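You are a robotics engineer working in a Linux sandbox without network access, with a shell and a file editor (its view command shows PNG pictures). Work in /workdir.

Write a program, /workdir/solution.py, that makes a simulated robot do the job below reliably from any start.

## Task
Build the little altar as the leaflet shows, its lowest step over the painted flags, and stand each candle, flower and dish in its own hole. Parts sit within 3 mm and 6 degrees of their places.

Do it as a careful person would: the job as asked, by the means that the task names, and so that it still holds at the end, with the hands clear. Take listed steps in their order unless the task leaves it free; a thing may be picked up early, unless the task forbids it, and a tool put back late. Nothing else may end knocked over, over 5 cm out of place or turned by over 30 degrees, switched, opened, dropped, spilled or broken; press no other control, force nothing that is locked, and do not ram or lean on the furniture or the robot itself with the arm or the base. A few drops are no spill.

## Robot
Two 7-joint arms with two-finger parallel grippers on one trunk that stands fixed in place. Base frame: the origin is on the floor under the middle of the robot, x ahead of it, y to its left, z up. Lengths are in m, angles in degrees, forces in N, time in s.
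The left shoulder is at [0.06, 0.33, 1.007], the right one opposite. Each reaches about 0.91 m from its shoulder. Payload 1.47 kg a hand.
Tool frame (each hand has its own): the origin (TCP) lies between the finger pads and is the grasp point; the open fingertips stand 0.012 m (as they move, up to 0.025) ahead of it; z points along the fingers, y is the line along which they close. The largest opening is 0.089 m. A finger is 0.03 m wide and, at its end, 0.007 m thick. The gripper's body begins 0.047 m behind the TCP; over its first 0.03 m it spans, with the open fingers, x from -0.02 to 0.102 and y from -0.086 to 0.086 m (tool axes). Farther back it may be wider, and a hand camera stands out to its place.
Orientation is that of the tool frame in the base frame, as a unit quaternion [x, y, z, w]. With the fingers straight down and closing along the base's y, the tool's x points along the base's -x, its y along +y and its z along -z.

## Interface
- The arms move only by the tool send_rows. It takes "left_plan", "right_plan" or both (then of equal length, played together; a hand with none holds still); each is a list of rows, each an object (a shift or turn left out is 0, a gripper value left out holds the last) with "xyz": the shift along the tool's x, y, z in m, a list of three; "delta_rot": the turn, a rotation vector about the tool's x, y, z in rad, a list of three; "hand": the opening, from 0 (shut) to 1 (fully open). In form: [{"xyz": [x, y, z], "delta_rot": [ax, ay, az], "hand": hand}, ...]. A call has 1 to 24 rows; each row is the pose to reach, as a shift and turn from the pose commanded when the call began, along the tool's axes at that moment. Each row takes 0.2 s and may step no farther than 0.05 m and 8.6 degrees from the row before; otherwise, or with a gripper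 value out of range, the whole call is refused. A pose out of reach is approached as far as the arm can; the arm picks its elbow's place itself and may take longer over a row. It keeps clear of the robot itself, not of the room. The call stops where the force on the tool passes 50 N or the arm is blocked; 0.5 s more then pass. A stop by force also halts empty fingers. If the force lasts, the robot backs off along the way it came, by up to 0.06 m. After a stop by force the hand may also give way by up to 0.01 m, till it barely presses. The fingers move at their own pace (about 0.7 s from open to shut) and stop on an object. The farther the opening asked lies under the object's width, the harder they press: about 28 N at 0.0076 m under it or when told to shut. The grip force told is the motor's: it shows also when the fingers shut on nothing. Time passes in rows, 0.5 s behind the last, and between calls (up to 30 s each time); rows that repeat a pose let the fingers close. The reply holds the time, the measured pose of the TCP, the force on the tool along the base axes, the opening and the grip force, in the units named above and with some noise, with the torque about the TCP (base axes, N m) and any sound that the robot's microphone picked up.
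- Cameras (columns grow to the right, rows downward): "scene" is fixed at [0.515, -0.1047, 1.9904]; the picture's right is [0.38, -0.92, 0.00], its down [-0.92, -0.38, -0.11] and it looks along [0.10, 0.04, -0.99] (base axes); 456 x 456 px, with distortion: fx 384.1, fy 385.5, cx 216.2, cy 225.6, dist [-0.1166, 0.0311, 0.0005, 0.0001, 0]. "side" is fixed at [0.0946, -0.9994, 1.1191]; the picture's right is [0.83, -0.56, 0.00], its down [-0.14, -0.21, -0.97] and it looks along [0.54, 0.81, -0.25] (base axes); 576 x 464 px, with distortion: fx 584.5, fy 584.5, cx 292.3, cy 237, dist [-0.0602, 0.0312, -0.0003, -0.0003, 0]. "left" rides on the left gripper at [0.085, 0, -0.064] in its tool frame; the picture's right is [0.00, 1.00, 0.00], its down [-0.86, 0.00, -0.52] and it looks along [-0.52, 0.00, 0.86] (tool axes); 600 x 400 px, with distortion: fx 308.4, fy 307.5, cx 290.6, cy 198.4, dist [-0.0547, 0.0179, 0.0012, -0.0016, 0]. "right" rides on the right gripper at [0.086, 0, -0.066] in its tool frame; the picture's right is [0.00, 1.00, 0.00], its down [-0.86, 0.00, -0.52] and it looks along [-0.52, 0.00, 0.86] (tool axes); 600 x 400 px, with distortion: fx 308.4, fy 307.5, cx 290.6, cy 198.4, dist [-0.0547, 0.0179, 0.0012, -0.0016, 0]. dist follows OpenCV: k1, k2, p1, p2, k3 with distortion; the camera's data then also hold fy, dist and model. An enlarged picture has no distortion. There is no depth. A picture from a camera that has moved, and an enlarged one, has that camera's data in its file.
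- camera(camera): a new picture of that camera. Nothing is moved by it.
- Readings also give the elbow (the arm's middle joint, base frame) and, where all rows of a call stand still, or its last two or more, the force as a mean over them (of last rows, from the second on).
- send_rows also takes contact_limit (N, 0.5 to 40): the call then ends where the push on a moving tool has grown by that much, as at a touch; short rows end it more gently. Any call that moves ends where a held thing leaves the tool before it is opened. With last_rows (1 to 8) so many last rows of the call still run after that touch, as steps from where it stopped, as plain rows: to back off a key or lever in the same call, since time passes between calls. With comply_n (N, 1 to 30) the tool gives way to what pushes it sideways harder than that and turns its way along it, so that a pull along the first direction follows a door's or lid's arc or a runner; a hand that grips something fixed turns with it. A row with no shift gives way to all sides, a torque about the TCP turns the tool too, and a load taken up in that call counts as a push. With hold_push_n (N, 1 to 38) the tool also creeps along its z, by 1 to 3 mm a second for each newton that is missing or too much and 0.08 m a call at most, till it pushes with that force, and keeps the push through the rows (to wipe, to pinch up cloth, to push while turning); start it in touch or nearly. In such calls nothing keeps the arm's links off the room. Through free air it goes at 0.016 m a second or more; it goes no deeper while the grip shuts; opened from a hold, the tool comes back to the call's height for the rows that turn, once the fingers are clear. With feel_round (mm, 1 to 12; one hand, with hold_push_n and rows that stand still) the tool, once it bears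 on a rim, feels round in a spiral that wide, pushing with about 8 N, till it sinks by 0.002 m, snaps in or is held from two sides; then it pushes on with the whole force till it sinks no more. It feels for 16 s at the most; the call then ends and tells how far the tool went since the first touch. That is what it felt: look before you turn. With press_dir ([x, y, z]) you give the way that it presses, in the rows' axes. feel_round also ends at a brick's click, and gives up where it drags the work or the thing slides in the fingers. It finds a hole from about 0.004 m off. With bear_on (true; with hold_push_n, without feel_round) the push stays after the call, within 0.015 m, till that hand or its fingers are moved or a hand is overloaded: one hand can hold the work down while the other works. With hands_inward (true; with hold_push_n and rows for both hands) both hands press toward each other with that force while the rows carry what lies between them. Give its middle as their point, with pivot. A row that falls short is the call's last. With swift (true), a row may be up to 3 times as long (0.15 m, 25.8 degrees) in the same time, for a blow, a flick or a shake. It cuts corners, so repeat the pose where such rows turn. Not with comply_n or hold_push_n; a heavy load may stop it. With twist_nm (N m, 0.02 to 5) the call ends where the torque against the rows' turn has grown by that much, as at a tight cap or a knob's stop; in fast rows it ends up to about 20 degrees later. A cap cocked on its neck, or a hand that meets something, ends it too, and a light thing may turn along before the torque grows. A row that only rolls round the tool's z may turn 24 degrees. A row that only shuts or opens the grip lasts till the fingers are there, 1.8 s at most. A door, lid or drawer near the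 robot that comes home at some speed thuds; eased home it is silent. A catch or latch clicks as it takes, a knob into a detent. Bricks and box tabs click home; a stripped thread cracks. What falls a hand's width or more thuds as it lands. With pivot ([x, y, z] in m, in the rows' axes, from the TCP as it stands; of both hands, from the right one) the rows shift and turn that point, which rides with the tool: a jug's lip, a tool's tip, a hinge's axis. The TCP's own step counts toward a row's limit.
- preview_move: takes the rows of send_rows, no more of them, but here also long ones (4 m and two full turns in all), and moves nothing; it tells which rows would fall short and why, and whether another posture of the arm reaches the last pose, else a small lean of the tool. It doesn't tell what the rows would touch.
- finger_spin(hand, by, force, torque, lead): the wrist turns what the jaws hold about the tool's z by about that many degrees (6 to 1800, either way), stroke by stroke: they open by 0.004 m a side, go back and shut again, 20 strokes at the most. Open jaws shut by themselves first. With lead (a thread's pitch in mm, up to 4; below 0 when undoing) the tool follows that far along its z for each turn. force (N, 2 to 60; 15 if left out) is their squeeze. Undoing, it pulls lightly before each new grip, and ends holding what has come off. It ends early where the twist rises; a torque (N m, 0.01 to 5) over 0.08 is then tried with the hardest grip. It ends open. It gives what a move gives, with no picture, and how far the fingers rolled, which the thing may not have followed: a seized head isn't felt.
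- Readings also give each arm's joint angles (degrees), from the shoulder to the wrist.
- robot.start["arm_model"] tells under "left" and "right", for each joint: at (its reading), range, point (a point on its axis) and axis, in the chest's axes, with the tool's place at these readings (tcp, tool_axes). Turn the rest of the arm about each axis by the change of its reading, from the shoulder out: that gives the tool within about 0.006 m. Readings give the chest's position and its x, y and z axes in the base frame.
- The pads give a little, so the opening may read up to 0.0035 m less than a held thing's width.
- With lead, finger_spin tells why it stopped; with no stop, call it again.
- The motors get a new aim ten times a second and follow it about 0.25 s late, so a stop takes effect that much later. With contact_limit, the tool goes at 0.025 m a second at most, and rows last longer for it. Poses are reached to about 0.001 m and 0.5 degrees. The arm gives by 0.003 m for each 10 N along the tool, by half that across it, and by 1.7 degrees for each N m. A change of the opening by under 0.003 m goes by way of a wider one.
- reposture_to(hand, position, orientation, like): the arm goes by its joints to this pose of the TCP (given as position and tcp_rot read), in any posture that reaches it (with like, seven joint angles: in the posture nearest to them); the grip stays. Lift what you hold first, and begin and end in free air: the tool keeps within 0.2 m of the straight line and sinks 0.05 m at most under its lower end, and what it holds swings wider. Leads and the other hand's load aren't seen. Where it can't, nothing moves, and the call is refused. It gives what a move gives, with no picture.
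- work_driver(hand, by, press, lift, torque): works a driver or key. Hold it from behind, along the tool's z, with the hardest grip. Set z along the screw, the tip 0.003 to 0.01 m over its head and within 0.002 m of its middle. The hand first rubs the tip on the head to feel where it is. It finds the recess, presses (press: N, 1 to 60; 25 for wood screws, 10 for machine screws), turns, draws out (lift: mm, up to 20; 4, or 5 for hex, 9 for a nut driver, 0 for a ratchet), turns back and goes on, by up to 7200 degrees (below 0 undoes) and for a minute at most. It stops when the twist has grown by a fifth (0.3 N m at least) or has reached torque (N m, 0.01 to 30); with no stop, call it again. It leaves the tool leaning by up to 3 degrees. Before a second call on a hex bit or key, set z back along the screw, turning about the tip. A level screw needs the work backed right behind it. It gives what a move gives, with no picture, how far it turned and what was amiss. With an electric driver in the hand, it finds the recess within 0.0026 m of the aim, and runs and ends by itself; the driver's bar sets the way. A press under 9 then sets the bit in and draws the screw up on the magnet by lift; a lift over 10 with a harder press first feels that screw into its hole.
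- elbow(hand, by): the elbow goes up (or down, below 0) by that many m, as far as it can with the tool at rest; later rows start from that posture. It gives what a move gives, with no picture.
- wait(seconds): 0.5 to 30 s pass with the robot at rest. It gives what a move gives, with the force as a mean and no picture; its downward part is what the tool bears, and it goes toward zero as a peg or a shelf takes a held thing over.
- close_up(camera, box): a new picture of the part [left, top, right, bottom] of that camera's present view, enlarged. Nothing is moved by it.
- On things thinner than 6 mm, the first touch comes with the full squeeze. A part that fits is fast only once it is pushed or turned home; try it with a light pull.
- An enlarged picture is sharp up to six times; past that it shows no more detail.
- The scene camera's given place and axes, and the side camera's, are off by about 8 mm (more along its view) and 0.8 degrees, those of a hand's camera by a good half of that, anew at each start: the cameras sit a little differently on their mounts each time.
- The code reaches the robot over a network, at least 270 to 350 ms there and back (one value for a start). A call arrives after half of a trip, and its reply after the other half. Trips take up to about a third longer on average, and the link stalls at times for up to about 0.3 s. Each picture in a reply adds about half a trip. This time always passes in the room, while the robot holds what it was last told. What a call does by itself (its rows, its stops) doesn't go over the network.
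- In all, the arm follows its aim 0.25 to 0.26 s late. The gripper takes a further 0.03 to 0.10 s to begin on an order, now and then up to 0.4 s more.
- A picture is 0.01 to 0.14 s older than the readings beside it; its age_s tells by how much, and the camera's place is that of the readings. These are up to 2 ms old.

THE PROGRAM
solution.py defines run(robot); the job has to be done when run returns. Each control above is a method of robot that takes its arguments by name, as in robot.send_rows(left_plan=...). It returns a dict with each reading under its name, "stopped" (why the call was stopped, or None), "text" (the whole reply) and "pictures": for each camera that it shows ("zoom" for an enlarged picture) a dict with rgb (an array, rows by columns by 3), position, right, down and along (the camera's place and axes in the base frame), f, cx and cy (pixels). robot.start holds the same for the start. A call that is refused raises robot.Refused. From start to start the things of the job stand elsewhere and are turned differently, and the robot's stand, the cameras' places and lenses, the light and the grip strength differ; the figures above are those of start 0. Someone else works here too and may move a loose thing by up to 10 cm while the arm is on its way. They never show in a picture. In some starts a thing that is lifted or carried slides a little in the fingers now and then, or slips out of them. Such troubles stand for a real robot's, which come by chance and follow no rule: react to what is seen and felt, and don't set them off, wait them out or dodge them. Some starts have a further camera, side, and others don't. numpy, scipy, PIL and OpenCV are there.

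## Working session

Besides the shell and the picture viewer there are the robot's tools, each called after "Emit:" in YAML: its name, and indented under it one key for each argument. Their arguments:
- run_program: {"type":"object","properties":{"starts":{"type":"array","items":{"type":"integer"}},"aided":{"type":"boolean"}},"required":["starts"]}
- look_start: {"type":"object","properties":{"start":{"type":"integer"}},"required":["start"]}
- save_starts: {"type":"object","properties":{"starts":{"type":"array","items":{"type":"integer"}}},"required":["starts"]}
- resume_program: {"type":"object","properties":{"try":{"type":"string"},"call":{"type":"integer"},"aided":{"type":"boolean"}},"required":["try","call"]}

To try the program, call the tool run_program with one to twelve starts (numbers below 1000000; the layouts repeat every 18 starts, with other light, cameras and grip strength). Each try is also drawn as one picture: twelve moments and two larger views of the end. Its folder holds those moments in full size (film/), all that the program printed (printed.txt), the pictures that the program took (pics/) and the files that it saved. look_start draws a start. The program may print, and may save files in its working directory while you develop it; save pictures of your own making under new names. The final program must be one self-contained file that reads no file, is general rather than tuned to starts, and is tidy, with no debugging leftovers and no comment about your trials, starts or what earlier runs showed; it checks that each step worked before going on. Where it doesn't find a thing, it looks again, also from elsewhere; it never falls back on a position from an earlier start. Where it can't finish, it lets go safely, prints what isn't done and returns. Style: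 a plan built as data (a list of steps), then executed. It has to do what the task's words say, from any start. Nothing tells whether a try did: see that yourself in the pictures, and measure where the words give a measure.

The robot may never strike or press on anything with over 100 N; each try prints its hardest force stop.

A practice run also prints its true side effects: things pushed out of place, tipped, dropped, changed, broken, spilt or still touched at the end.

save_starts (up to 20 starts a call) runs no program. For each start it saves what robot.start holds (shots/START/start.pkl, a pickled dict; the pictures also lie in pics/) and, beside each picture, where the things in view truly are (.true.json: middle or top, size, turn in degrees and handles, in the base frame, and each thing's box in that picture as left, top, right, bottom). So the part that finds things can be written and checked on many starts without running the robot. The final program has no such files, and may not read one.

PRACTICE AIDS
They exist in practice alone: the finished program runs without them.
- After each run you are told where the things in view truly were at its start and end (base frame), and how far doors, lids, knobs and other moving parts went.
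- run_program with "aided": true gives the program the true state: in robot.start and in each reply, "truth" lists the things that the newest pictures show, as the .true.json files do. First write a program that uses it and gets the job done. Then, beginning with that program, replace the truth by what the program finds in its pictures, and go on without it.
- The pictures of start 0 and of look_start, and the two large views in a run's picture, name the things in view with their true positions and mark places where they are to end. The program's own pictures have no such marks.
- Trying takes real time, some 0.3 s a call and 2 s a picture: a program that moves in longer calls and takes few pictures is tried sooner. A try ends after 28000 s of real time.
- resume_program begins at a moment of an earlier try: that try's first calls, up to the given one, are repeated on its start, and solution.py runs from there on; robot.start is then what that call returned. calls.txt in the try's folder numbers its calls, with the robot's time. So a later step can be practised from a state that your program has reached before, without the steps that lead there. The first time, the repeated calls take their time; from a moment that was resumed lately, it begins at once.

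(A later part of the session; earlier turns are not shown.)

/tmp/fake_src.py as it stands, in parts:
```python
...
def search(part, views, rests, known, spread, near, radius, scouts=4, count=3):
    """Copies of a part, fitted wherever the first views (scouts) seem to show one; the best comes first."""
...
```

Emit:
run_program:
  starts: [7,11,14,15,16,22,27,31,41,54]
  aided: true

```text
start 7: the program ran to its end; ended at 1149 s after 485 calls; force stops 0; side effects: none; picture: runs/012_start7/film.png
truly, at the start (base frame, m): altar base middle [0.745, -0.062, 0.751], turned -92.0 degrees; stepped side middle [0.845, -0.272, 0.8], turned -90.0 degrees; stepped side middle [0.845, -0.328, 0.8], turned -90.0 degrees; altar step middle [0.744, 0.166, 0.756], turned 5.0 degrees; altar step middle [0.705, 0.368, 0.756], turned -1.0 degrees; altar step middle [0.755, 0.258, 0.756], turned 0.0 degrees; wooden cross middle [0.695, -0.32, 0.799], turned -90.0 degrees; arch post middle [0.645, -0.27, 0.791], turned -90.0 degrees; potted marigold middle [0.695, -0.27, 0.772], turned -90.0 degrees; altar candle middle [0.645, -0.32, 0.773], turned -90.0 degrees; altar candle middle [0.595, -0.32, 0.773], turned -90.0 degrees; gourd bowl middle [0.574, 0.074, 0.753], turned -88.0 degrees; arch post middle [0.645, -0.37, 0.791], turned -90.0 degrees; potted marigold middle [0.695, -0.37, 0.772], turned -90.0 degrees; altar candle middle [0.595, -0.27, 0.773], turned -90.0 degrees; altar candle middle [0.595, -0.37, 0.773], turned -90.0 degrees
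truly, at the end (base frame, m): altar base middle [0.631, -0.06, 0.751], turned -91.0 degrees; stepped side middle [0.633, 0.04, 0.802], turned -91.0 degrees; stepped side middle [0.63, -0.16, 0.802], turned -91.0 degrees; altar step middle [0.572, -0.059, 0.796], turned -91.0 degrees; altar step middle [0.632, -0.06, 0.826], turned -91.0 degrees; altar step middle [0.692, -0.061, 0.856], turned -91.0 degrees; wooden cross middle [0.692, -0.061, 0.903], turned -91.0 degrees; arch post middle [0.694, 0.057, 0.895], turned -89.0 degrees; potted marigold middle [0.693, -0.001, 0.877], turned -51.0 degrees; altar candle middle [0.631, -0.132, 0.847], turned 10.0 degrees; altar candle middle [0.632, -0.036, 0.847], turned 12.0 degrees; gourd bowl middle [0.574, 0.008, 0.807], turned -118.0 degrees; arch post middle [0.69, -0.179, 0.895], turned -74.0 degrees; potted marigold middle [0.69, -0.121, 0.877], turned -76.0 degrees; altar candle middle [0.634, 0.012, 0.847], turned -6.0 degrees; altar candle middle [0.632, -0.084, 0.847], turned 10.0 degrees
The altar is built.

start 11: the program ran to its end; ended at 1650 s after 633 calls; force stops 0; side effects: none; picture: runs/012_start11/film.png
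truly, at the start (base frame, m): altar base middle [0.742, -0.088, 0.751], turned -91.0 degrees; stepped side middle [0.845, -0.272, 0.8], turned -90.0 degrees; stepped side middle [0.845, -0.328, 0.8], turned -90.0 degrees; altar step middle [0.735, 0.17, 0.756], turned -1.0 degrees; altar step middle [0.761, 0.374, 0.756], turned 3.0 degrees; altar step middle [0.687, 0.249, 0.756], turned 0.0 degrees; wooden cross middle [0.695, -0.32, 0.799], turned -90.0 degrees; arch post middle [0.645, -0.27, 0.791], turned -90.0 degrees; potted marigold middle [0.695, -0.27, 0.772], turned -90.0 degrees; altar candle middle [0.645, -0.32, 0.773], turned -90.0 degrees; altar candle middle [0.595, -0.32, 0.773], turned -90.0 degrees; gourd bowl middle [0.571, 0.011, 0.753], turned -106.0 degrees; arch post middle [0.645, -0.37, 0.791], turned -90.0 degrees; potted marigold middle [0.695, -0.37, 0.772], turned -90.0 degrees; altar candle middle [0.595, -0.27, 0.773], turned -90.0 degrees; altar candle middle [0.595, -0.37, 0.773], turned -90.0 degrees
truly, at the end (base frame, m): altar base middle [0.624, -0.062, 0.751], turned -91.0 degrees; stepped side middle [0.626, 0.038, 0.802], turned -91.0 degrees; stepped side middle [0.622, -0.162, 0.802], turned -91.0 degrees; altar step middle [0.564, -0.061, 0.796], turned -91.0 degrees; altar step middle [0.625, -0.062, 0.826], turned -91.0 degrees; altar step middle [0.684, -0.063, 0.856], turned -91.0 degrees; wooden cross middle [0.684, -0.063, 0.903], turned -91.0 degrees; arch post middle [0.681, -0.181, 0.895], turned -78.0 degrees; potted marigold middle [0.685, -0.003, 0.877], turned -61.0 degrees; altar candle middle [0.645, -0.32, 0.773], turned -90.0 degrees; altar candle middle [0.595, -0.32, 0.773], turned -90.0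 degrees; gourd bowl middle [0.568, 0.424, 0.753], turned -61.0 degrees; arch post middle [0.687, 0.055, 0.895], turned -34.0 degrees; potted marigold middle [0.682, -0.123, 0.877], turned -62.0 degrees; altar candle middle [0.595, -0.27, 0.773], turned -90.0 degrees; altar candle middle [0.595, -0.37, 0.773], turned -90.0 degrees
Stopped, because the green arch isn't to be seen. Not done:
   mount green arch at (60, 0, 190)
   mount white candle at (0, -72, 90)
   mount blue candle at (0, -24, 90)
   mount blue candle at (0, 24, 90)
   mount white candle at (0, 72, 90)
   mount red pot at (-60, 0, 60)
   mount cream bowl at (-60, -68, 60)
   mount cream bowl at (-60, 68, 60)
   inspect

start 14: the program ran to its end; ended at 1276 s after 539 calls; force stops 0; side effects: none; picture: runs/012_start14/film.png
truly, at the start (base frame, m): altar base middle [0.772, -0.058, 0.751], turned -77.0 degrees; stepped side middle [0.845, -0.272, 0.8], turned -90.0 degrees; stepped side middle [0.845, -0.328, 0.8], turned -90.0 degrees; altar step middle [0.719, 0.17, 0.756], turned 1.0 degrees; altar step middle [0.736, 0.343, 0.756], turned 0.0 degrees; altar step middle [0.72, 0.263, 0.756], turned 2.0 degrees; wooden cross middle [0.695, -0.32, 0.799], turned -90.0 degrees; arch post middle [0.645, -0.27, 0.791], turned -90.0 degrees; potted marigold middle [0.695, -0.27, 0.772], turned -90.0 degrees; altar candle middle [0.645, -0.32, 0.773], turned -90.0 degrees; altar candle middle [0.595, -0.32, 0.773], turned -90.0 degrees; gourd bowl middle [0.588, -0.004, 0.753], turned -91.0 degrees; arch post middle [0.645, -0.37, 0.791], turned -90.0 degrees; potted marigold middle [0.695, -0.37, 0.772], turned -90.0 degrees; altar candle middle [0.595, -0.27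, 0.773], turned -90.0 degrees; altar candle middle [0.595, -0.37, 0.773], turned -90.0 degrees
truly, at the end (base frame, m): altar base middle [0.625, -0.061, 0.751], turned -91.0 degrees; stepped side middle [0.626, 0.039, 0.802], turned -91.0 degrees; stepped side middle [0.624, -0.161, 0.802], turned -91.0 degrees; altar step middle [0.564, -0.06, 0.796], turned -91.0 degrees; altar step middle [0.625, -0.061, 0.826], turned -90.0 degrees; altar step middle [0.684, -0.062, 0.856], turned -91.0 degrees; wooden cross middle [0.684, -0.062, 0.903], turned -90.0 degrees; arch post middle [0.685, 0.056, 0.895], turned -91.0 degrees; potted marigold middle [0.685, -0.002, 0.877], turned -49.0 degrees; altar candle middle [0.625, -0.133, 0.847], turned 7.0 degrees; altar candle middle [0.625, -0.036, 0.847], turned -1.0 degrees; gourd bowl middle [0.565, 0.008, 0.807], turned -124.0 degrees; arch post middle [0.683, -0.18, 0.895], turned -72.0 degrees; potted marigold middle [0.684, -0.122, 0.877], turned -73.0 degrees; altar candle middle [0.625, 0.012, 0.847], turned -4.0 degrees; altar candle middle [0.625, -0.085, 0.847], turned 14.0 degrees
The altar is built.

start 15: the program ran to its end; ended at 561 s after 230 calls; force stops 0; side effects: none; picture: runs/012_start15/film.png
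truly, at the start (base frame, m): altar base middle [0.789, -0.062, 0.751], turned -70.0 degrees; stepped side middle [0.845, -0.272, 0.8], turned -90.0 degrees; stepped side middle [0.845, -0.328, 0.8], turned -90.0 degrees; altar step middle [0.741, 0.161, 0.756], turned 1.0 degrees; altar step middle [0.74, 0.393, 0.754], turned -1.0 degrees; altar step middle [0.758, 0.268, 0.756], turned 0.0 degrees; wooden cross middle [0.695, -0.32, 0.799], turned -90.0 degrees; arch post middle [0.645, -0.27, 0.791], turned -90.0 degrees; potted marigold middle [0.695, -0.27, 0.772], turned -90.0 degrees; altar candle middle [0.645, -0.32, 0.773], turned -90.0 degrees; altar candle middle [0.595, -0.32, 0.773], turned -90.0 degrees; gourd bowl middle [0.585, 0.071, 0.753], turned -76.0 degrees; arch post middle [0.645, -0.37, 0.791], turned -90.0 degrees; potted marigold middle [0.695, -0.37, 0.772], turned -90.0 degrees; altar candle middle [0.595, -0.27, 0.773], turned -90.0 degrees; altar candle middle [0.595, -0.37, 0.773], turned -90.0 degrees
truly, at the end (base frame, m): altar base middle [0.627, -0.061, 0.751], turned -91.0 degrees; stepped side middle [0.628, 0.039, 0.802], turned -91.0 degrees; stepped side middle [0.626, -0.161, 0.802], turned -91.0 degrees; altar step middle [0.567, -0.06, 0.796], turned -91.0 degrees; altar step middle [0.627, -0.061, 0.826], turned -91.0 degrees; altar step middle [0.755, 0.267, 0.756], turned 0.0 degrees; wooden cross middle [0.695, -0.32, 0.799], turned -90.0 degrees; arch post middle [0.645, -0.27, 0.791], turned -90.0 degrees; potted marigold middle [0.695, -0.27, 0.772], turned -90.0 degrees; altar candle middle [0.645, -0.32, 0.773], turned -90.0 degrees; altar candle middle [0.595, -0.32, 0.773], turned -90.0 degrees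; gourd bowl middle [0.568, 0.472, 0.753], turned -29.0 degrees; arch post middle [0.645, -0.37, 0.791], turned -90.0 degrees; potted marigold middle [0.695, -0.37, 0.772], turned -90.0 degrees; altar candle middle [0.595, -0.27, 0.773], turned -90.0 degrees; altar candle middle [0.595, -0.37, 0.773], turned -90.0 degrees
Stopped, because the left hand was stopped: out of reach. Not done:
   mount pink step at (60, 0, 112)
   mount green cross at (60, 0, 120)
   mount yellow marigold at (60, -60, 120)
   mount yellow marigold at (60, 60, 120)
   mount wood post at (60, -118, 120)
   mount wood post at (60, 118, 120)
   mount green arch at (60, 0, 190)
   mount white candle at (0, -72, 90)
   mount blue candle at (0, -24, 90)
   mount blue candle at (0, 24, 90)
   mount white candle at (0, 72, 90)
   mount red pot at (-60, 0, 60)
   mount cream bowl at (-60, -68, 60)
   mount cream bowl at (-60, 68, 60)
   inspect

start 16: the program ran to its end; ended at 1234 s after 523 calls; force stops 0; side effects: none; picture: runs/012_start16/film.png
truly, at the start (base frame, m): altar base middle [0.807, -0.025, 0.751], turned -93.0 degrees; stepped side middle [0.845, -0.272, 0.8], turned -90.0 degrees; stepped side middle [0.845, -0.328, 0.8], turned -90.0 degrees; altar step middle [0.722, 0.175, 0.756], turned 0.0 degrees; altar step middle [0.773, 0.373, 0.756], turned -1.0 degrees; altar step middle [0.737, 0.285, 0.756], turned -2.0 degrees; wooden cross middle [0.695, -0.32, 0.799], turned -90.0 degrees; arch post middle [0.645, -0.27, 0.791], turned -90.0 degrees; potted marigold middle [0.695, -0.27, 0.772], turned -90.0 degrees; altar candle middle [0.645, -0.32, 0.773], turned -90.0 degrees; altar candle middle [0.595, -0.32, 0.773], turned -90.0 degrees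; gourd bowl middle [0.598, 0.091, 0.753], turned -119.0 degrees; arch post middle [0.645, -0.37, 0.791], turned -90.0 degrees; potted marigold middle [0.695, -0.37, 0.772], turned -90.0 degrees; altar candle middle [0.595, -0.27, 0.773], turned -90.0 degrees; altar candle middle [0.595, -0.37, 0.773], turned -90.0 degrees
truly, at the end (base frame, m): altar base middle [0.627, -0.07, 0.751], turned -91.0 degrees; stepped side middle [0.625, -0.17, 0.802], turned -91.0 degrees; stepped side middle [0.629, 0.03, 0.802], turned -91.0 degrees; altar step middle [0.567, -0.069, 0.796], turned -91.0 degrees; altar step middle [0.627, -0.071, 0.826], turned -91.0 degrees; altar step middle [0.687, -0.071, 0.856], turned -91.0 degrees; wooden cross middle [0.686, -0.072, 0.903], turned -91.0 degrees; arch post middle [0.689, 0.047, 0.895], turned -87.0 degrees; potted marigold middle [0.688, -0.012, 0.877], turned -158.0 degrees; altar candle middle [0.625, -0.143, 0.847], turned -15.0 degrees; altar candle middle [0.628, -0.047, 0.847], turned -2.0 degrees; gourd bowl middle [0.569, -0.002, 0.807], turned -151.0 degrees; arch post middle [0.684, -0.189, 0.895], turned -74.0 degrees; potted marigold middle [0.685, -0.132, 0.877], turned -72.0 degrees; altar candle middle [0.629, 0.002, 0.847], turned -9.0 degrees; altar candle middle [0.627, -0.094, 0.847], turned 14.0 degrees
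The altar is built.

start 22: the program ran to its end; ended at 1177 s after 501 calls; force stops 0; side effects: none; picture: runs/012_start22/film.png
truly, at the start (base frame, m): altar base middle [0.756, -0.061, 0.751], turned -86.0 degrees; stepped side middle [0.845, -0.272, 0.8], turned -90.0 degrees; stepped side middle [0.845, -0.328, 0.8], turned -90.0 degrees; altar step middle [0.7, 0.156, 0.756], turned -1.0 degrees; altar step middle [0.74, 0.347, 0.756], turned 0.0 degrees; altar step middle [0.723, 0.254, 0.756], turned 3.0 degrees; wooden cross middle [0.695, -0.32, 0.799], turned -90.0 degrees; arch post middle [0.645, -0.27, 0.791], turned -90.0 degrees; potted marigold middle [0.695, -0.27, 0.772], turned -90.0 degrees; altar candle middle [0.645, -0.32, 0.773], turned -90.0 degrees; altar candle middle [0.595, -0.32, 0.773], turned -90.0 degrees; gourd bowl middle [0.558, 0.063, 0.753], turned -84.0 degrees; arch post middle [0.645, -0.37, 0.791], turned -90.0 degrees; potted marigold middle [0.695, -0.37, 0.772], turned -90.0 degrees; altar candle middle [0.595, -0.27, 0.773], turned -90.0 degrees; altar candle middle [0.595, -0.37, 0.773], turned -90.0 degrees
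truly, at the end (base frame, m): altar base middle [0.628, -0.07, 0.751], turned -91.0 degrees; stepped side middle [0.63, 0.03, 0.802], turned -91.0 degrees; stepped side middle [0.627, -0.17, 0.802], turned -91.0 degrees; altar step middle [0.568, -0.069, 0.796], turned -91.0 degrees; altar step middle [0.629, -0.07, 0.826], turned -91.0 degrees; altar step middle [0.688, -0.071, 0.856], turned -91.0 degrees; wooden cross middle [0.688, -0.071, 0.903], turned -91.0 degrees; arch post middle [0.69, 0.047, 0.895], turned -71.0 degrees; potted marigold middle [0.689, -0.011, 0.877], turned -162.0 degrees; altar candle middle [0.629, 0.002, 0.847], turned -13.0 degrees; altar candle middle [0.629, -0.046, 0.847], turned 11.0 degrees; gourd bowl middle [0.568, -0.001, 0.807], turned -104.0 degrees; arch post middle [0.686, -0.189, 0.895], turned -72.0 degrees; potted marigold middle [0.687, -0.131, 0.877], turned -65.0 degrees; altar candle middle [0.628, -0.142, 0.847], turned -5.0 degrees; altar candle middle [0.628, -0.094, 0.847], turned 11.0 degrees
The altar is built.

start 27: the program ran to its end; ended at 1158 s after 493 calls; force stops 0; side effects: none; picture: runs/012_start27/film.png
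truly, at the start (base frame, m): altar base middle [0.79, -0.072, 0.751], turned -94.0 degrees; stepped side middle [0.845, -0.272, 0.8], turned -90.0 degrees; stepped side middle [0.845, -0.328, 0.8], turned -90.0 degrees; altar step middle [0.685, 0.164, 0.754], turned -2.0 degrees; altar step middle [0.737, 0.369, 0.756], turned 1.0 degrees; altar step middle [0.702, 0.254, 0.756], turned -4.0 degrees; wooden cross middle [0.695, -0.32, 0.799], turned -90.0 degrees; arch post middle [0.645, -0.27, 0.791], turned -90.0 degrees; potted marigold middle [0.695, -0.27, 0.772], turned -90.0 degrees; altar candle middle [0.645, -0.32, 0.773], turned -90.0 degrees; altar candle middle [0.595, -0.32, 0.773], turned -90.0 degrees; gourd bowl middle [0.601, 0.089, 0.753], turned -76.0 degrees; arch post middle [0.645, -0.37, 0.791], turned -90.0 degrees; potted marigold middle [0.695, -0.37, 0.772], turned -90.0 degrees; altar candle middle [0.595, -0.27, 0.773], turned -90.0 degrees; altar candle middle [0.595, -0.37, 0.773], turned -90.0 degrees
truly, at the end (base frame, m): altar base middle [0.627, -0.062, 0.751], turned -91.0 degrees; stepped side middle [0.628, 0.038, 0.802], turned -91.0 degrees; stepped side middle [0.625, -0.162, 0.802], turned -91.0 degrees; altar step middle [0.566, -0.061, 0.796], turned -91.0 degrees; altar step middle [0.627, -0.062, 0.826], turned -91.0 degrees; altar step middle [0.687, -0.064, 0.856], turned -91.0 degrees; wooden cross middle [0.686, -0.064, 0.903], turned -91.0 degrees; arch post middle [0.689, 0.055, 0.895], turned -78.0 degrees; potted marigold middle [0.688, -0.003, 0.877], turned -61.0 degrees; altar candle middle [0.628, 0.01, 0.847], turned 24.0 degrees; altar candle middle [0.627, -0.038, 0.847], turned 12.0 degrees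; gourd bowl middle [0.568, 0.006, 0.807], turned -110.0 degrees; arch post middle [0.684, -0.182, 0.895], turned -75.0 degrees; potted marigold middle [0.685, -0.123, 0.877], turned -63.0 degrees; altar candle middle [0.625, -0.134, 0.847], turned 7.0 degrees; altar candle middle [0.627, -0.086, 0.847], turned 11.0 degrees
The altar is built.

start 31: the program ran to its end; ended at 1635 s after 621 calls; force stops 0; side effects: none; picture: runs/012_start31/film.png
truly, at the start (base frame, m): altar base middle [0.759, -0.037, 0.751], turned -90.0 degrees; stepped side middle [0.845, -0.272, 0.8], turned -90.0 degrees; stepped side middle [0.845, -0.328, 0.8], turned -90.0 degrees; altar step middle [0.702, 0.164, 0.756], turned 4.0 degrees; altar step middle [0.737, 0.391, 0.754], turned 5.0 degrees; altar step middle [0.701, 0.266, 0.756], turned 0.0 degrees; wooden cross middle [0.695, -0.32, 0.799], turned -90.0 degrees; arch post middle [0.645, -0.27, 0.791], turned -90.0 degrees; potted marigold middle [0.695, -0.27, 0.772], turned -90.0 degrees; altar candle middle [0.645, -0.32, 0.773], turned -90.0 degrees; altar candle middle [0.595, -0.32, 0.773], turned -90.0 degrees; gourd bowl middle [0.61, 0.059, 0.753], turned -83.0 degrees; arch post middle [0.645, -0.37, 0.791], turned -90.0 degrees; potted marigold middle [0.695, -0.37, 0.772], turned -90.0 degrees; altar candle middle [0.595, -0.27, 0.773], turned -90.0 degrees; altar candle middle [0.595, -0.37, 0.773], turned -90.0 degrees
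truly, at the end (base frame, m): altar base middle [0.627, -0.059, 0.751], turned -91.0 degrees; stepped side middle [0.628, 0.041, 0.802], turned -91.0 degrees; stepped side middle [0.626, -0.159, 0.802], turned -91.0 degrees; altar step middle [0.567, -0.059, 0.796], turned -91.0 degrees; altar step middle [0.627, -0.059, 0.826], turned -91.0 degrees; altar step middle [0.687, -0.06, 0.856], turned -91.0 degrees; wooden cross middle [0.687, -0.06, 0.903], turned -91.0 degrees; arch post middle [0.689, 0.058, 0.895], turned -91.0 degrees; potted marigold middle [0.688, 0.0, 0.877], turned -62.0 degrees; altar candle middle [0.645, -0.32, 0.773], turned -90.0 degrees; altar candle middle [0.595, -0.32, 0.773], turned -90.0 degrees; gourd bowl middle [0.57, 0.474, 0.753], turned -43.0 degrees; arch post middle [0.685, -0.178, 0.895], turned -75.0 degrees; potted marigold middle [0.686, -0.12, 0.877], turned -61.0 degrees; altar candle middle [0.595, -0.27, 0.773], turned -90.0 degrees; altar candle middle [0.595, -0.37, 0.773], turned -90.0 degrees
Stopped, because the green arch isn't to be seen. Not done:
   mount green arch at (60, 0, 190)
   mount white candle at (0, -72, 90)
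   mount blue candle at (0, -24, 90)
   mount blue candle at (0, 24, 90)
   mount white candle at (0, 72, 90)
   mount red pot at (-60, 0, 60)
   mount cream bowl at (-60, -68, 60)
   mount cream bowl at (-60, 68, 60)
   inspect

start 41: the program ran to its end; ended at 1180 s after 486 calls; force stops 0; side effects: none; picture: runs/012_start41/film.png
truly, at the start (base frame, m): altar base middle [0.775, -0.053, 0.751], turned -78.0 degrees; stepped side middle [0.845, -0.272, 0.8], turned -90.0 degrees; stepped side middle [0.845, -0.328, 0.8], turned -90.0 degrees; altar step middle [0.758, 0.167, 0.756], turned 4.0 degrees; altar step middle [0.76, 0.393, 0.754], turned -4.0 degrees; altar step middle [0.72, 0.299, 0.756], turned -1.0 degrees; wooden cross middle [0.695, -0.32, 0.799], turned -90.0 degrees; arch post middle [0.645, -0.27, 0.791], turned -90.0 degrees; potted marigold middle [0.695, -0.27, 0.772], turned -90.0 degrees; altar candle middle [0.645, -0.32, 0.773], turned -90.0 degrees; altar candle middle [0.595, -0.32, 0.773], turned -90.0 degrees; gourd bowl middle [0.602, 0.009, 0.753], turned -79.0 degrees; arch post middle [0.645, -0.37, 0.791], turned -90.0 degrees; potted marigold middle [0.695, -0.37, 0.772], turned -90.0 degrees; altar candle middle [0.595, -0.27, 0.773], turned -90.0 degrees; altar candle middle [0.595, -0.37, 0.773], turned -90.0 degrees
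truly, at the end (base frame, m): altar base middle [0.63, -0.06, 0.751], turned -90.0 degrees; stepped side middle [0.631, 0.04, 0.802], turned -90.0 degrees; stepped side middle [0.63, -0.16, 0.802], turned -90.0 degrees; altar step middle [0.57, -0.06, 0.796], turned -90.0 degrees; altar step middle [0.63, -0.06, 0.826], turned -90.0 degrees; altar step middle [0.69, -0.06, 0.856], turned -90.0 degrees; wooden cross middle [0.69, -0.06, 0.903], turned -90.0 degrees; arch post middle [0.691, 0.058, 0.895], turned -87.0 degrees; potted marigold middle [0.69, 0.001, 0.877], turned -51.0 degrees; altar candle middle [0.63, -0.132, 0.847], turned 0.0 degrees; altar candle middle [0.63, -0.036, 0.847], turned 1.0 degrees; gourd bowl middle [0.571, -0.127, 0.807], turned -119.0 degrees; arch post middle [0.69, -0.178, 0.895], turned -75.0 degrees; potted marigold middle [0.69, -0.119, 0.877], turned -63.0 degrees; altar candle middle [0.631, 0.012, 0.847], turned 5.0 degrees; altar candle middle [0.63, -0.083, 0.847], turned 10.0 degrees
The altar is built.

start 54: the program ran to its end; ended at 1266 s after 524 calls; force stops 0; side effects: none; picture: runs/012_start54/film.png
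truly, at the start (base frame, m): altar base middle [0.764, -0.029, 0.751], turned -91.0 degrees; stepped side middle [0.845, -0.272, 0.8], turned -90.0 degrees; stepped side middle [0.845, -0.328, 0.8], turned -90.0 degrees; altar step middle [0.723, 0.167, 0.756], turned 0.0 degrees; altar step middle [0.741, 0.369, 0.756], turned 5.0 degrees; altar step middle [0.776, 0.261, 0.756], turned 2.0 degrees; wooden cross middle [0.695, -0.32, 0.799], turned -90.0 degrees; arch post middle [0.645, -0.27, 0.791], turned -90.0 degrees; potted marigold middle [0.695, -0.27, 0.772], turned -90.0 degrees; altar candle middle [0.645, -0.32, 0.773], turned -90.0 degrees; altar candle middle [0.595, -0.32, 0.773], turned -90.0 degrees; gourd bowl middle [0.592, 0.076, 0.753], turned -71.0 degrees; arch post middle [0.645, -0.37, 0.791], turned -90.0 degrees; potted marigold middle [0.695, -0.37, 0.772], turned -90.0 degrees; altar candle middle [0.595, -0.27, 0.773], turned -90.0 degrees; altar candle middle [0.595, -0.37, 0.773], turned -90.0 degrees
truly, at the end (base frame, m): altar base middle [0.627, -0.062, 0.751], turned -91.0 degrees; stepped side middle [0.629, 0.038, 0.802], turned -91.0 degrees; stepped side middle [0.626, -0.162, 0.802], turned -91.0 degrees; altar step middle [0.567, -0.061, 0.796], turned -91.0 degrees; altar step middle [0.628, -0.063, 0.826], turned -91.0 degrees; altar step middle [0.687, -0.062, 0.856], turned -91.0 degrees; wooden cross middle [0.687, -0.062, 0.903], turned -91.0 degrees; arch post middle [0.688, 0.056, 0.895], turned -91.0 degrees; potted marigold middle [0.688, -0.003, 0.877], turned -60.0 degrees; altar candle middle [0.627, -0.135, 0.847], turned 7.0 degrees; altar candle middle [0.628, -0.038, 0.847], turned 1.0 degrees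; gourd bowl middle [0.567, -0.129, 0.807], turned -74.0 degrees; arch post middle [0.685, -0.18, 0.895], turned -74.0 degrees; potted marigold middle [0.686, -0.122, 0.877], turned -62.0 degrees; altar candle middle [0.628, 0.009, 0.847], turned -4.0 degrees; altar candle middle [0.628, -0.087, 0.847], turned 18.0 degrees
The altar is built.
```

```bash
cd /workdir; cp -r src src_012; cat > /tmp/l.sh <<'E'
#!/bin/bash
# l.sh RUN from to
sed -n "$2,$3p" /workdir/runs/$1/log.txt | grep -v "  trial" | sed 's/stopped in row \([0-9]*\).*/row \1/; s/array//g; s/  */ /g' | cut -c1-${4:-190}
E
chmod +x /tmp/l.sh; for d in runs/012_*; do echo "$d: $(grep -c feel $d/log.txt) feels, $(grep -c ' gauge ' $d/log.txt) gauges"; grep -nE "TROUBLE|STOP|TEXT|REFUSED" $d/log.txt | cut -c1-210 | head -8; done
```

```text
runs/012_start11: 0 feels, 12 gauges
190:[347 p81 794s c121] TROUBLE the green arch doesn't sit in its place 
211:[402 p98 943s c164] TROUBLE the green arch isn't to be seen 
232:[458 p115 1110s c249] TROUBLE the green arch isn't to be seen 
253:[515 p132 1274s c367] TROUBLE the green arch isn't to be seen 
274:[571 p149 1450s c437] TROUBLE the green arch isn't to be seen 
295:[633 p166 1649s c491] TROUBLE the green arch isn't to be seen 
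runs/012_start14: 1 feels, 20 gauges
80:[149 p32 350s c82] STOP stopped in row 8 (left hand): the held thing left the tool; the commanded pose is now the measured one
81:[149 p32 350s c82] TROUBLE the purple step slipped out of the fingers 
runs/012_start15: 0 feels, 4 gauges
86:[162 p35 392s c90] STOP stopped in row 4 (left hand): the held thing left the tool; the commanded pose is now the measured one
87:[162 p35 392s c90] TROUBLE the orange step slipped out of the fingers 
107:[217 p46 532s c106] TEXT left hand out of reach, approached as far as the arm can: row 14 (row 14: joint 1 at its end (1 is at the shoulder); short by 0.018 m and 5.0 degrees)
108:[217 p46 532s c106] TROUBLE the left hand was stopped: out of reach 
109:[218 p46 534s c106] TEXT left hand out of reach, approached as far as the arm can: row 1 (row 1: joint 1 at its end (1 is at the shoulder); short by 0.017 m and 5.0 degrees)
110:[218 p46 534s c106] TROUBLE the left hand was stopped: out of reach 
111:[219 p46 535s c106] TEXT left hand out of reach, approached as far as the arm can: row 1 (row 1: joint 1 at its end (1 is at the shoulder); short by 0.016 m and 4.0 degrees)
112:[219 p46 535s c106] TROUBLE the left hand was stopped: out of reach 
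runs/012_start16: 0 feels, 21 gauges
275:[471 p113 1103s c192] TROUBLE the cream bowl isn't where it was 
runs/012_start22: 0 feels, 19 gauges
runs/012_start27: 0 feels, 18 gauges
runs/012_start31: 0 feels, 11 gauges
179:[335 p77 766s c118] TROUBLE the green arch doesn't sit in its place 
200:[393 p94 927s c262] TROUBLE the green arch isn't to be seen 
221:[449 p111 1104s c382] TROUBLE the green arch isn't to be seen 
242:[507 p128 1291s c485] TROUBLE the green arch isn't to be seen 
263:[565 p145 1465s c529] TROUBLE the green arch isn't to be seen 
284:[621 p162 1635s c583] TROUBLE the green arch isn't to be seen 
runs/012_start41: 0 feels, 18 gauges
runs/012_start54: 1 feels, 19 gauges
40:[64 p19 162s c73] TROUBLE the cream bowl isn't where it was 
runs/012_start7: 0 feels, 18 gauges
```

```bash
cd /workdir; /tmp/l.sh 012_start11 172 190; echo; /tmp/l.sh 012_start31 166 179; echo; grep -h "misfit.*arch" runs/012*/log.txt; /tmp/l.sh 012_start15 80 108
```

```text
[308 p71 706s c117] gauge 0.92 (-1.4 0.0 0.1|0.0 -0.0 -0.0) 0.8 (-0.8 1.1 -0.0|0.0 -0.0 -0.1)
[310 p71 714s c117] gap (1.2 1.2 0.3|0.1 0.0 0.0) [0.3, -0.5, 0.9] row 17
[315 p73 720s c117] misfit 0.93 (0.5 0.1 0.3|-0.1 0.1 -0.0) wood post
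[315 p73 720s c117] == mount green arch at (60, 0, 190)
[315 p73 720s c118] take arch right 3.4 <0.866 -0.420 0.813 yaw-7 lean30 sp26 q[-1 31 1]> <0.682 -0.064 1.003 yaw89 lean30 sp52 q[ 31 70 -84]>
[318 p74 726s c118] refit arch 0.91 (0.1 0.2 -0.6|0.0 0.0 -0.0)
[321 p74 734s c118] grip 0.0079 [-0.5, -0.5, 0.4] (-0.4 0.9 0.5|-0.1 -0.2 -0.1)
[325 p74 752s c119] watch ('right', 'left') <0.521 -0.063 1.072 yaw-180 lean-32 sp137 q[ -29 54 -119]>
[328 p76 754s c120] gauge 0.92 (-0.0 -0.5 -2.4|0.0 -0.0 0.0) 0.69 (-0.1 0.4 -0.3|-0.0 0.0 -0.3)
[330 p76 761s c120] gap (-0.7 0.7 4.2|-0.0 -0.1 -0.0) [-0.5, -0.5, 1.3] row 14
[331 p76 763s c120] gap (-0.4 1.6 3.5|0.5 -0.3 -0.0) [0.0, 1.8, 2.2] row 7
[336 p78 769s c120] misfit 0.62 (0.2 -0.3 3.2|-1.0 -2.0 -0.2) green arch
[347 p81 794s c121] misfit 0.95 (-0.4 0.3 5.5|-2.1 -2.8 -0.3) green arch
[347 p81 794s c121] TROUBLE the green arch doesn't sit in its place 

[302 p69 691s c115] take arch right 3.8 <0.656 -0.464 0.811 yaw-4 lean10 sp154 q[ 3 35 -11]> <0.687 -0.085 1.002 yaw89 lean10 sp21 q[ 10 82 -72]>
[305 p70 698s c115] refit arch 0.91 (-0.6 -0.1 -0.9|0.0 -0.0 -0.0)
[308 p70 704s c115] grip 0.0076 [-0.3, 0.2, 0.3] (0.9 -0.5 -0.3|-0.0 0.3 0.3)
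[313 p70 725s c116] watch ('right', 'left') <0.531 -0.018 1.077 yaw165 lean-32 sp180 q[ -19 41 -143]>
[316 p72 726s c117] gauge 0.88 (-0.0 -0.7 0.9|0.4 0.0 -0.0) 0.76 (-0.2 0.1 -0.5|-0.0 0.0 -0.1)
[318 p72 733s c117] gap (1.2 -0.4 5.0|0.3 -0.1 -0.3) [-0.2, -0.5, 0.7] row 14
[319 p72 736s c117] gap (0.6 -0.3 4.5|0.3 0.1 0.0) [0.9, -0.8, 1.5] row 7
[324 p74 741s c117] misfit 0.36 (0.5 -0.3 1.6|0.6 -3.6 1.1) green arch
[335 p77 766s c118] misfit 0.38 (2.1 0.1 2.3|0.3 -3.1 0.1) green arch
[335 p77 766s c118] TROUBLE the green arch doesn't sit in its place 

[336 p78 769s c120] misfit 0.62 (0.2 -0.3 3.2|-1.0 -2.0 -0.2) green arch
[347 p81 794s c121] misfit 0.95 (-0.4 0.3 5.5|-2.1 -2.8 -0.3) green arch
[371 p83 850s c123] misfit 0.92 (0.1 0.3 -0.4|-0.2 -0.1 -0.1) green arch
[538 p124 1268s c198] misfit 0.95 (0.1 0.3 -0.1|0.2 -0.4 -0.0) green arch
[346 p82 789s c122] misfit 0.92 (-0.0 -0.2 0.2|-0.3 -0.2 -0.2) green arch
[522 p126 1225s c210] misfit 0.95 (-0.2 -0.1 -0.5|0.2 -0.4 -0.0) green arch
[334 p78 760s c124] misfit 0.9 (-0.2 0.7 -0.6|-0.1 -0.0 -0.1) green arch
[499 p118 1167s c201] misfit 0.96 (-0.0 0.8 -0.6|0.2 -0.4 -0.0) green arch
[330 p76 750s c115] misfit 0.91 (1.2 0.2 -1.3|-0.2 0.0 -0.6) green arch
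[492 p115 1150s c186] misfit 0.94 (1.0 0.3 -0.8|0.1 -0.5 -0.4) green arch
[324 p74 741s c117] misfit 0.36 (0.5 -0.3 1.6|0.6 -3.6 1.1) green arch
[335 p77 766s c118] misfit 0.38 (2.1 0.1 2.3|0.3 -3.1 0.1) green arch
[325 p74 771s c118] misfit 0.91 (-0.1 0.6 -0.1|-0.2 -0.1 -0.2) green arch
[484 p113 1170s c191] misfit 0.94 (0.1 0.6 -0.1|0.3 -0.4 -0.1) green arch
[355 p82 842s c120] misfit 0.9 (0.6 0.6 -0.6|-0.2 -0.2 -0.2) green arch
[522 p123 1256s c207] misfit 0.95 (0.4 0.5 -0.4|0.3 -0.5 -0.1) green arch
[325 p75 757s c118] misfit 0.9 (0.6 -0.2 -0.3|-0.1 -0.2 0.0) green arch
[483 p114 1139s c189] misfit 0.92 (1.0 -0.3 -0.0|0.2 -0.5 0.1) green arch
[149 p32 365s c86] gap (0.4 -0.2 0.1|-0.1 -0.1 -0.0) [-0.4, 0.3, 1.2] row 15
[154 p34 370s c86] misfit 0.97 (0.3 -0.2 -0.1|0.0 -0.0 0.0) purple step
[154 p34 370s c86] == mount orange step at (0, 0, 82)
[154 p34 370s c90] take orange step left 13.0 <0.741 0.400 0.775 yaw-1 lean10 sp67 q[ 27 50 -28]> <0.627 -0.061 0.851 yaw-91 lean10 sp53 q[ 10 59 -63]>
[157 p35 381s c90] refit orange step 0.98 (-0.4 -0.3 1.6|-0.1 0.0 0.1)
[160 p35 388s c90] grip 0.0561 [0.7, 0.3, -0.4] (-0.6 0.6 0.5|0.2 0.0 0.1)
[162 p35 392s c90] STOP row 4
[162 p35 392s c90] TROUBLE the orange step slipped out of the fingers 
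[179 p39 431s c99] seek orange step 0 0.752 [((0.93), ([0.727, 0.338, 0.76 ]))]
[179 p39 431s c99] goal [ 0.624 -0.06 0.74 ] (-3.1 0.5 -0.6|-0.0 0.0 0.6)
[179 p39 431s c101] take orange step left 7.2 <0.708 0.341 0.775 yaw-9 lean13 sp128 q[ 4 31 -14]> <0.627 -0.043 0.843 yaw-91 lean10 sp63 q[ 10 56 -65]>
[183 p40 451s c101] refit orange step 0.98 (-0.3 0.4 0.4|0.1 -0.1 -0.0)
[187 p40 462s c101] grip 0.0559 [0.2, 0.6, -0.1] (0.5 0.1 0.4|-0.0 0.1 0.2)
[193 p40 481s c102] watch ('left', 'right') <0.415 -0.060 0.995 yaw180 lean-32 sp311 q[ -35 41 -111]>
[196 p42 482s c103] gauge 0.97 (0.0 1.3 -0.4|0.0 -0.4 0.1) 0.64 (0.3 0.2 -0.1|-0.0 0.0 0.2)
[198 p42 490s c104] gap (-0.3 -0.5 -0.1|0.1 -0.2 -0.0) [0.8, 0.3, -0.3] row 13
[203 p44 495s c104] misfit 0.98 (0.0 -0.2 -0.1|-0.1 -0.0 -0.2) orange step
[203 p44 495s c104] == mount pink step at (60, 0, 112)
[203 p44 495s c104] take pink step left 3.8 <0.740 0.270 0.771 yaw-0 lean15 sp104 q[13 31 -5]> <0.688 -0.043 0.869 yaw-91 lean15 sp17 q[ 15 68 -69]>
[207 p45 505s c105] refit pink step 0.98 (0.3 -0.4 -1.9|7.8 -0.3 -0.3)
[207 p45 505s c105] take pink step left 3.9 <0.740 0.267 0.769 yaw-0 lean15 sp103 q[-3 30 7]> <0.688 -0.043 0.869 yaw-91 lean15 sp17 q[ 15 68 -69]>
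[211 p46 514s c105] refit pink step 0.98 (-0.0 0.0 0.0|0.0 0.1 -0.0)
[215 p46 526s c105] grip 0.0561 [0.3, -0.4, 1.8] (1.5 0.7 -0.3|-0.2 -0.2 -0.3)
[217 p46 532s c106] TEXT left hand out of reach, approached as far as the arm can: row 14 (row 14: joint 1 at its end (1 is at the shoulder); short by 0.018 m and 5.0 degrees)
[217 p46 532s c106] TROUBLE the left hand was stopped: out of reach 
```

View /workdir/runs/012_start11/film.png

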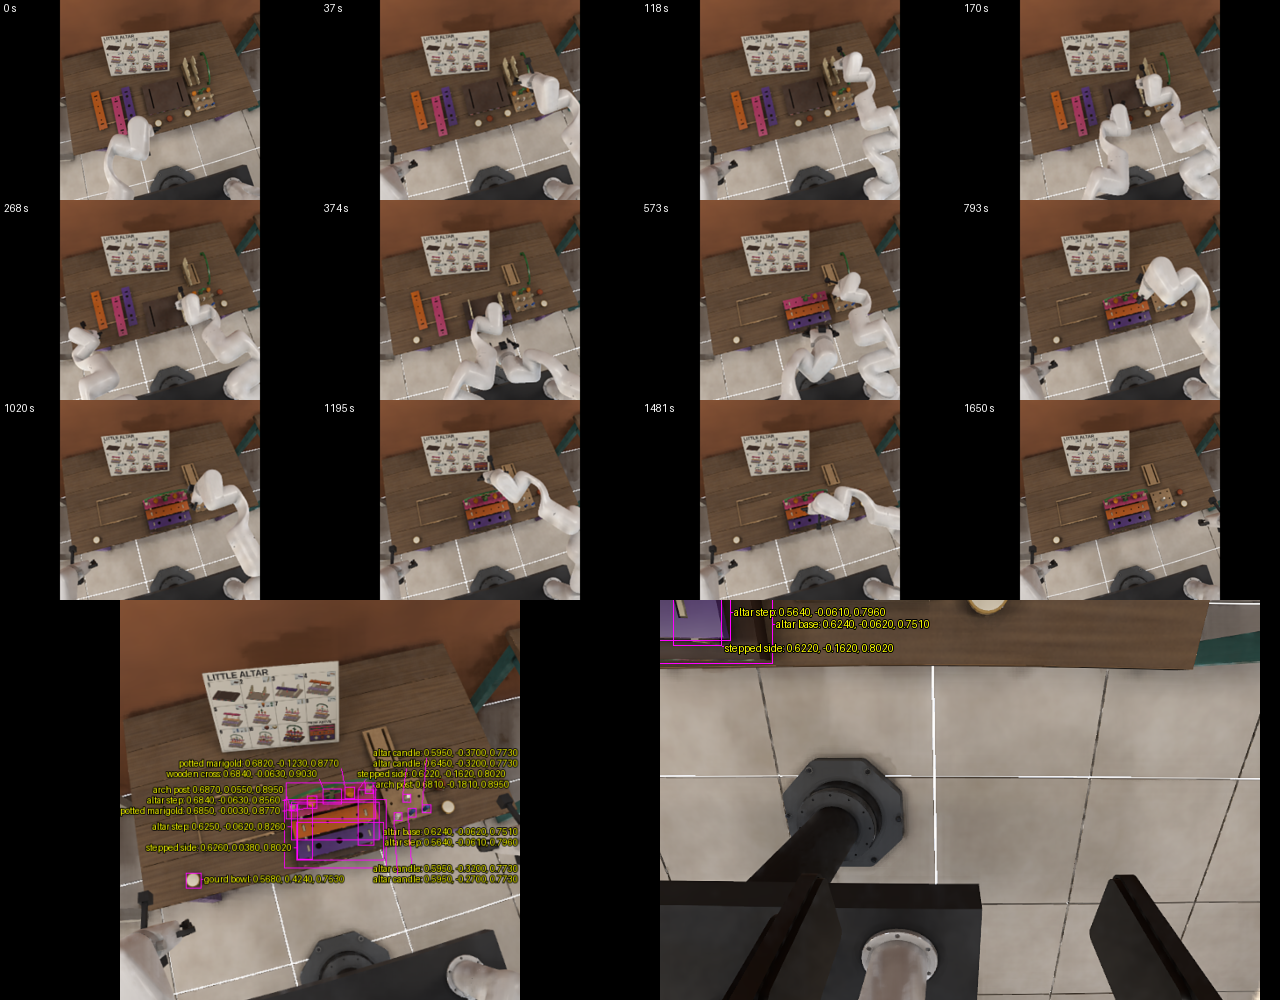

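```bash
cd /workdir; cat > /tmp/g.py <<'E'
import glob,re,sys,collections
import numpy as np
D=collections.defaultdict(list); X=[]
for f in sorted(glob.glob('runs/%s*/log.txt'%sys.argv[1])):
    kind=None; seq=[]
    for l in open(f):
        m=re.search(r'== mount (?:\w+ )?(\w+) at',l)
        if m: kind=m.group(1); seq=[]
        if ' park ' in l or 'draw_base' in l: kind=None
        m=re.search(r' gap \((\S+) (\S+) (\S+)\|(\S+) (\S+) (\S+)\)',l)
        if m and kind: v=[float(x) for x in m.groups()]; seq.append(v[2]); X.append(v)
        if ' misfit ' in l and kind and seq:
            D[kind].append(seq[-1])
            if len(seq)>1: print(f[5:17],kind,seq,l.split('misfit')[1][:40].strip())
            kind=None
for k,v in D.items(): print(k,len(v),np.sort(v)[[0,1,len(v)//2,-4,-3,-2,-1]])
print(np.std(X,0).round(2),np.mean(X,0).round(2))
E
python3 /tmp/g.py 012; cat > /tmp/p.py <<'E'
import cv2,glob,os,sys,numpy as np
def P(d,i):
    f=sorted(glob.glob(f'/workdir/runs/{d}/pics/*_zoom.png'),key=lambda f:int(os.path.basename(f).split('_')[0]))[i-1]; return cv2.resize(cv2.imread(f),(600,400))
I=[P(*(a.split(':')[0],int(a.split(':')[1]))) for a in sys.argv[1:]]
c=2 if len(I)<=4 else 3
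while len(I)%c: I.append(I[0]*0)
im=np.vstack([np.hstack(I[i:i+c]) for i in range(0,len(I),c)])
cv2.imwrite('/workdir/v/a.png',im if c==2 else cv2.resize(im,None,fx=.8,fy=.8,interpolation=cv2.INTER_AREA))
E
python3 /tmp/p.py 012_start11:77 012_start11:78 012_start31:73 012_start31:74
```

```text
012_start11/ side [18.3, 0.4] 0.91 (-0.3 -0.1 0.6|-0.1 0.1 -0.1) wood
012_start11/ arch [4.2, 3.5] 0.62 (0.2 -0.3 3.2|-1.0 -2.0 -0.2) gree
012_start14/ side [18.5, 0.3] 0.9 (-0.0 0.1 0.6|-0.1 0.0 0.1) wood si
012_start14/ pot [2.9, 2.8, 4.2, -0.3] 0.91 (-0.5 1.2 -0.3|1.0 0.3 -0.0) red p
012_start16/ side [16.0, 0.6] 0.93 (-0.1 -0.1 0.5|-0.2 -0.1 -0.0) woo
012_start16/ step [6.4, 0.1] 0.99 (0.0 -0.1 -0.1|0.0 0.1 -0.2) pink
012_start16/ arch [6.0, 5.8, -0.6] 0.92 (-0.0 -0.2 0.2|-0.3 -0.2 -0.2) gre
012_start22/ side [16.4, 0.6] 0.82 (0.3 -0.2 0.5|-0.1 0.1 -0.0) wood
012_start22/ step [5.7, -0.0] 0.95 (0.2 -0.4 -0.0|-0.0 0.1 0.1) purpl
012_start22/ candle [1.5, 1.4] 0.92 (-0.0 0.0 0.0|-0.0 -0.2 -0.0) whit
012_start31/ arch [5.0, 4.5] 0.36 (0.5 -0.3 1.6|0.6 -3.6 1.1) green
012_start41/ side [15.3, 0.4] 0.87 (0.5 -0.1 0.5|-0.0 0.1 0.1) wood s
012_start54/ side [16.3, 15.9, -0.4] 0.87 (-0.3 -0.1 0.6|0.7 -0.1 -0.1) wood
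012_start54/ step [3.1, 0.6] 0.94 (1.0 -0.1 -0.3|-0.0 -0.0 0.2) purp
012_start54/ step [2.7, -1.1] 0.96 (-0.4 -0.3 0.0|-0.1 -0.2 -0.2) ora
side 20 [-0.4  0.   0.4  0.6  0.6  0.7  1. ]
step 29 [-1.1 -0.5  0.1  0.2  0.2  0.4  0.6]
cross 9 [0.4 0.6 0.7 0.7 0.7 0.9 0.9]
marigold 18 [0.1 0.2 0.5 0.6 0.6 0.6 0.7]
post 18 [-0.   0.1  0.4  0.5  0.5  0.5  0.6]
arch 9 [-1.7 -1.1 -0.6 -0.3 -0.2  3.5  4.5]
candle 28 [-0.1 -0.1  0.1  0.3  0.4  0.5  1.4]
pot 7 [-0.3 -0.2  0.3  0.3  0.3  0.3  0.4]
bowl 14 [-0.4 -0.3 -0.2  0.1  0.1  0.1  0.2]
[0.67 0.59 3.45 0.18 0.16 0.16] [ 0.16  0.03  1.23 -0.02 -0.06 -0.01]
```

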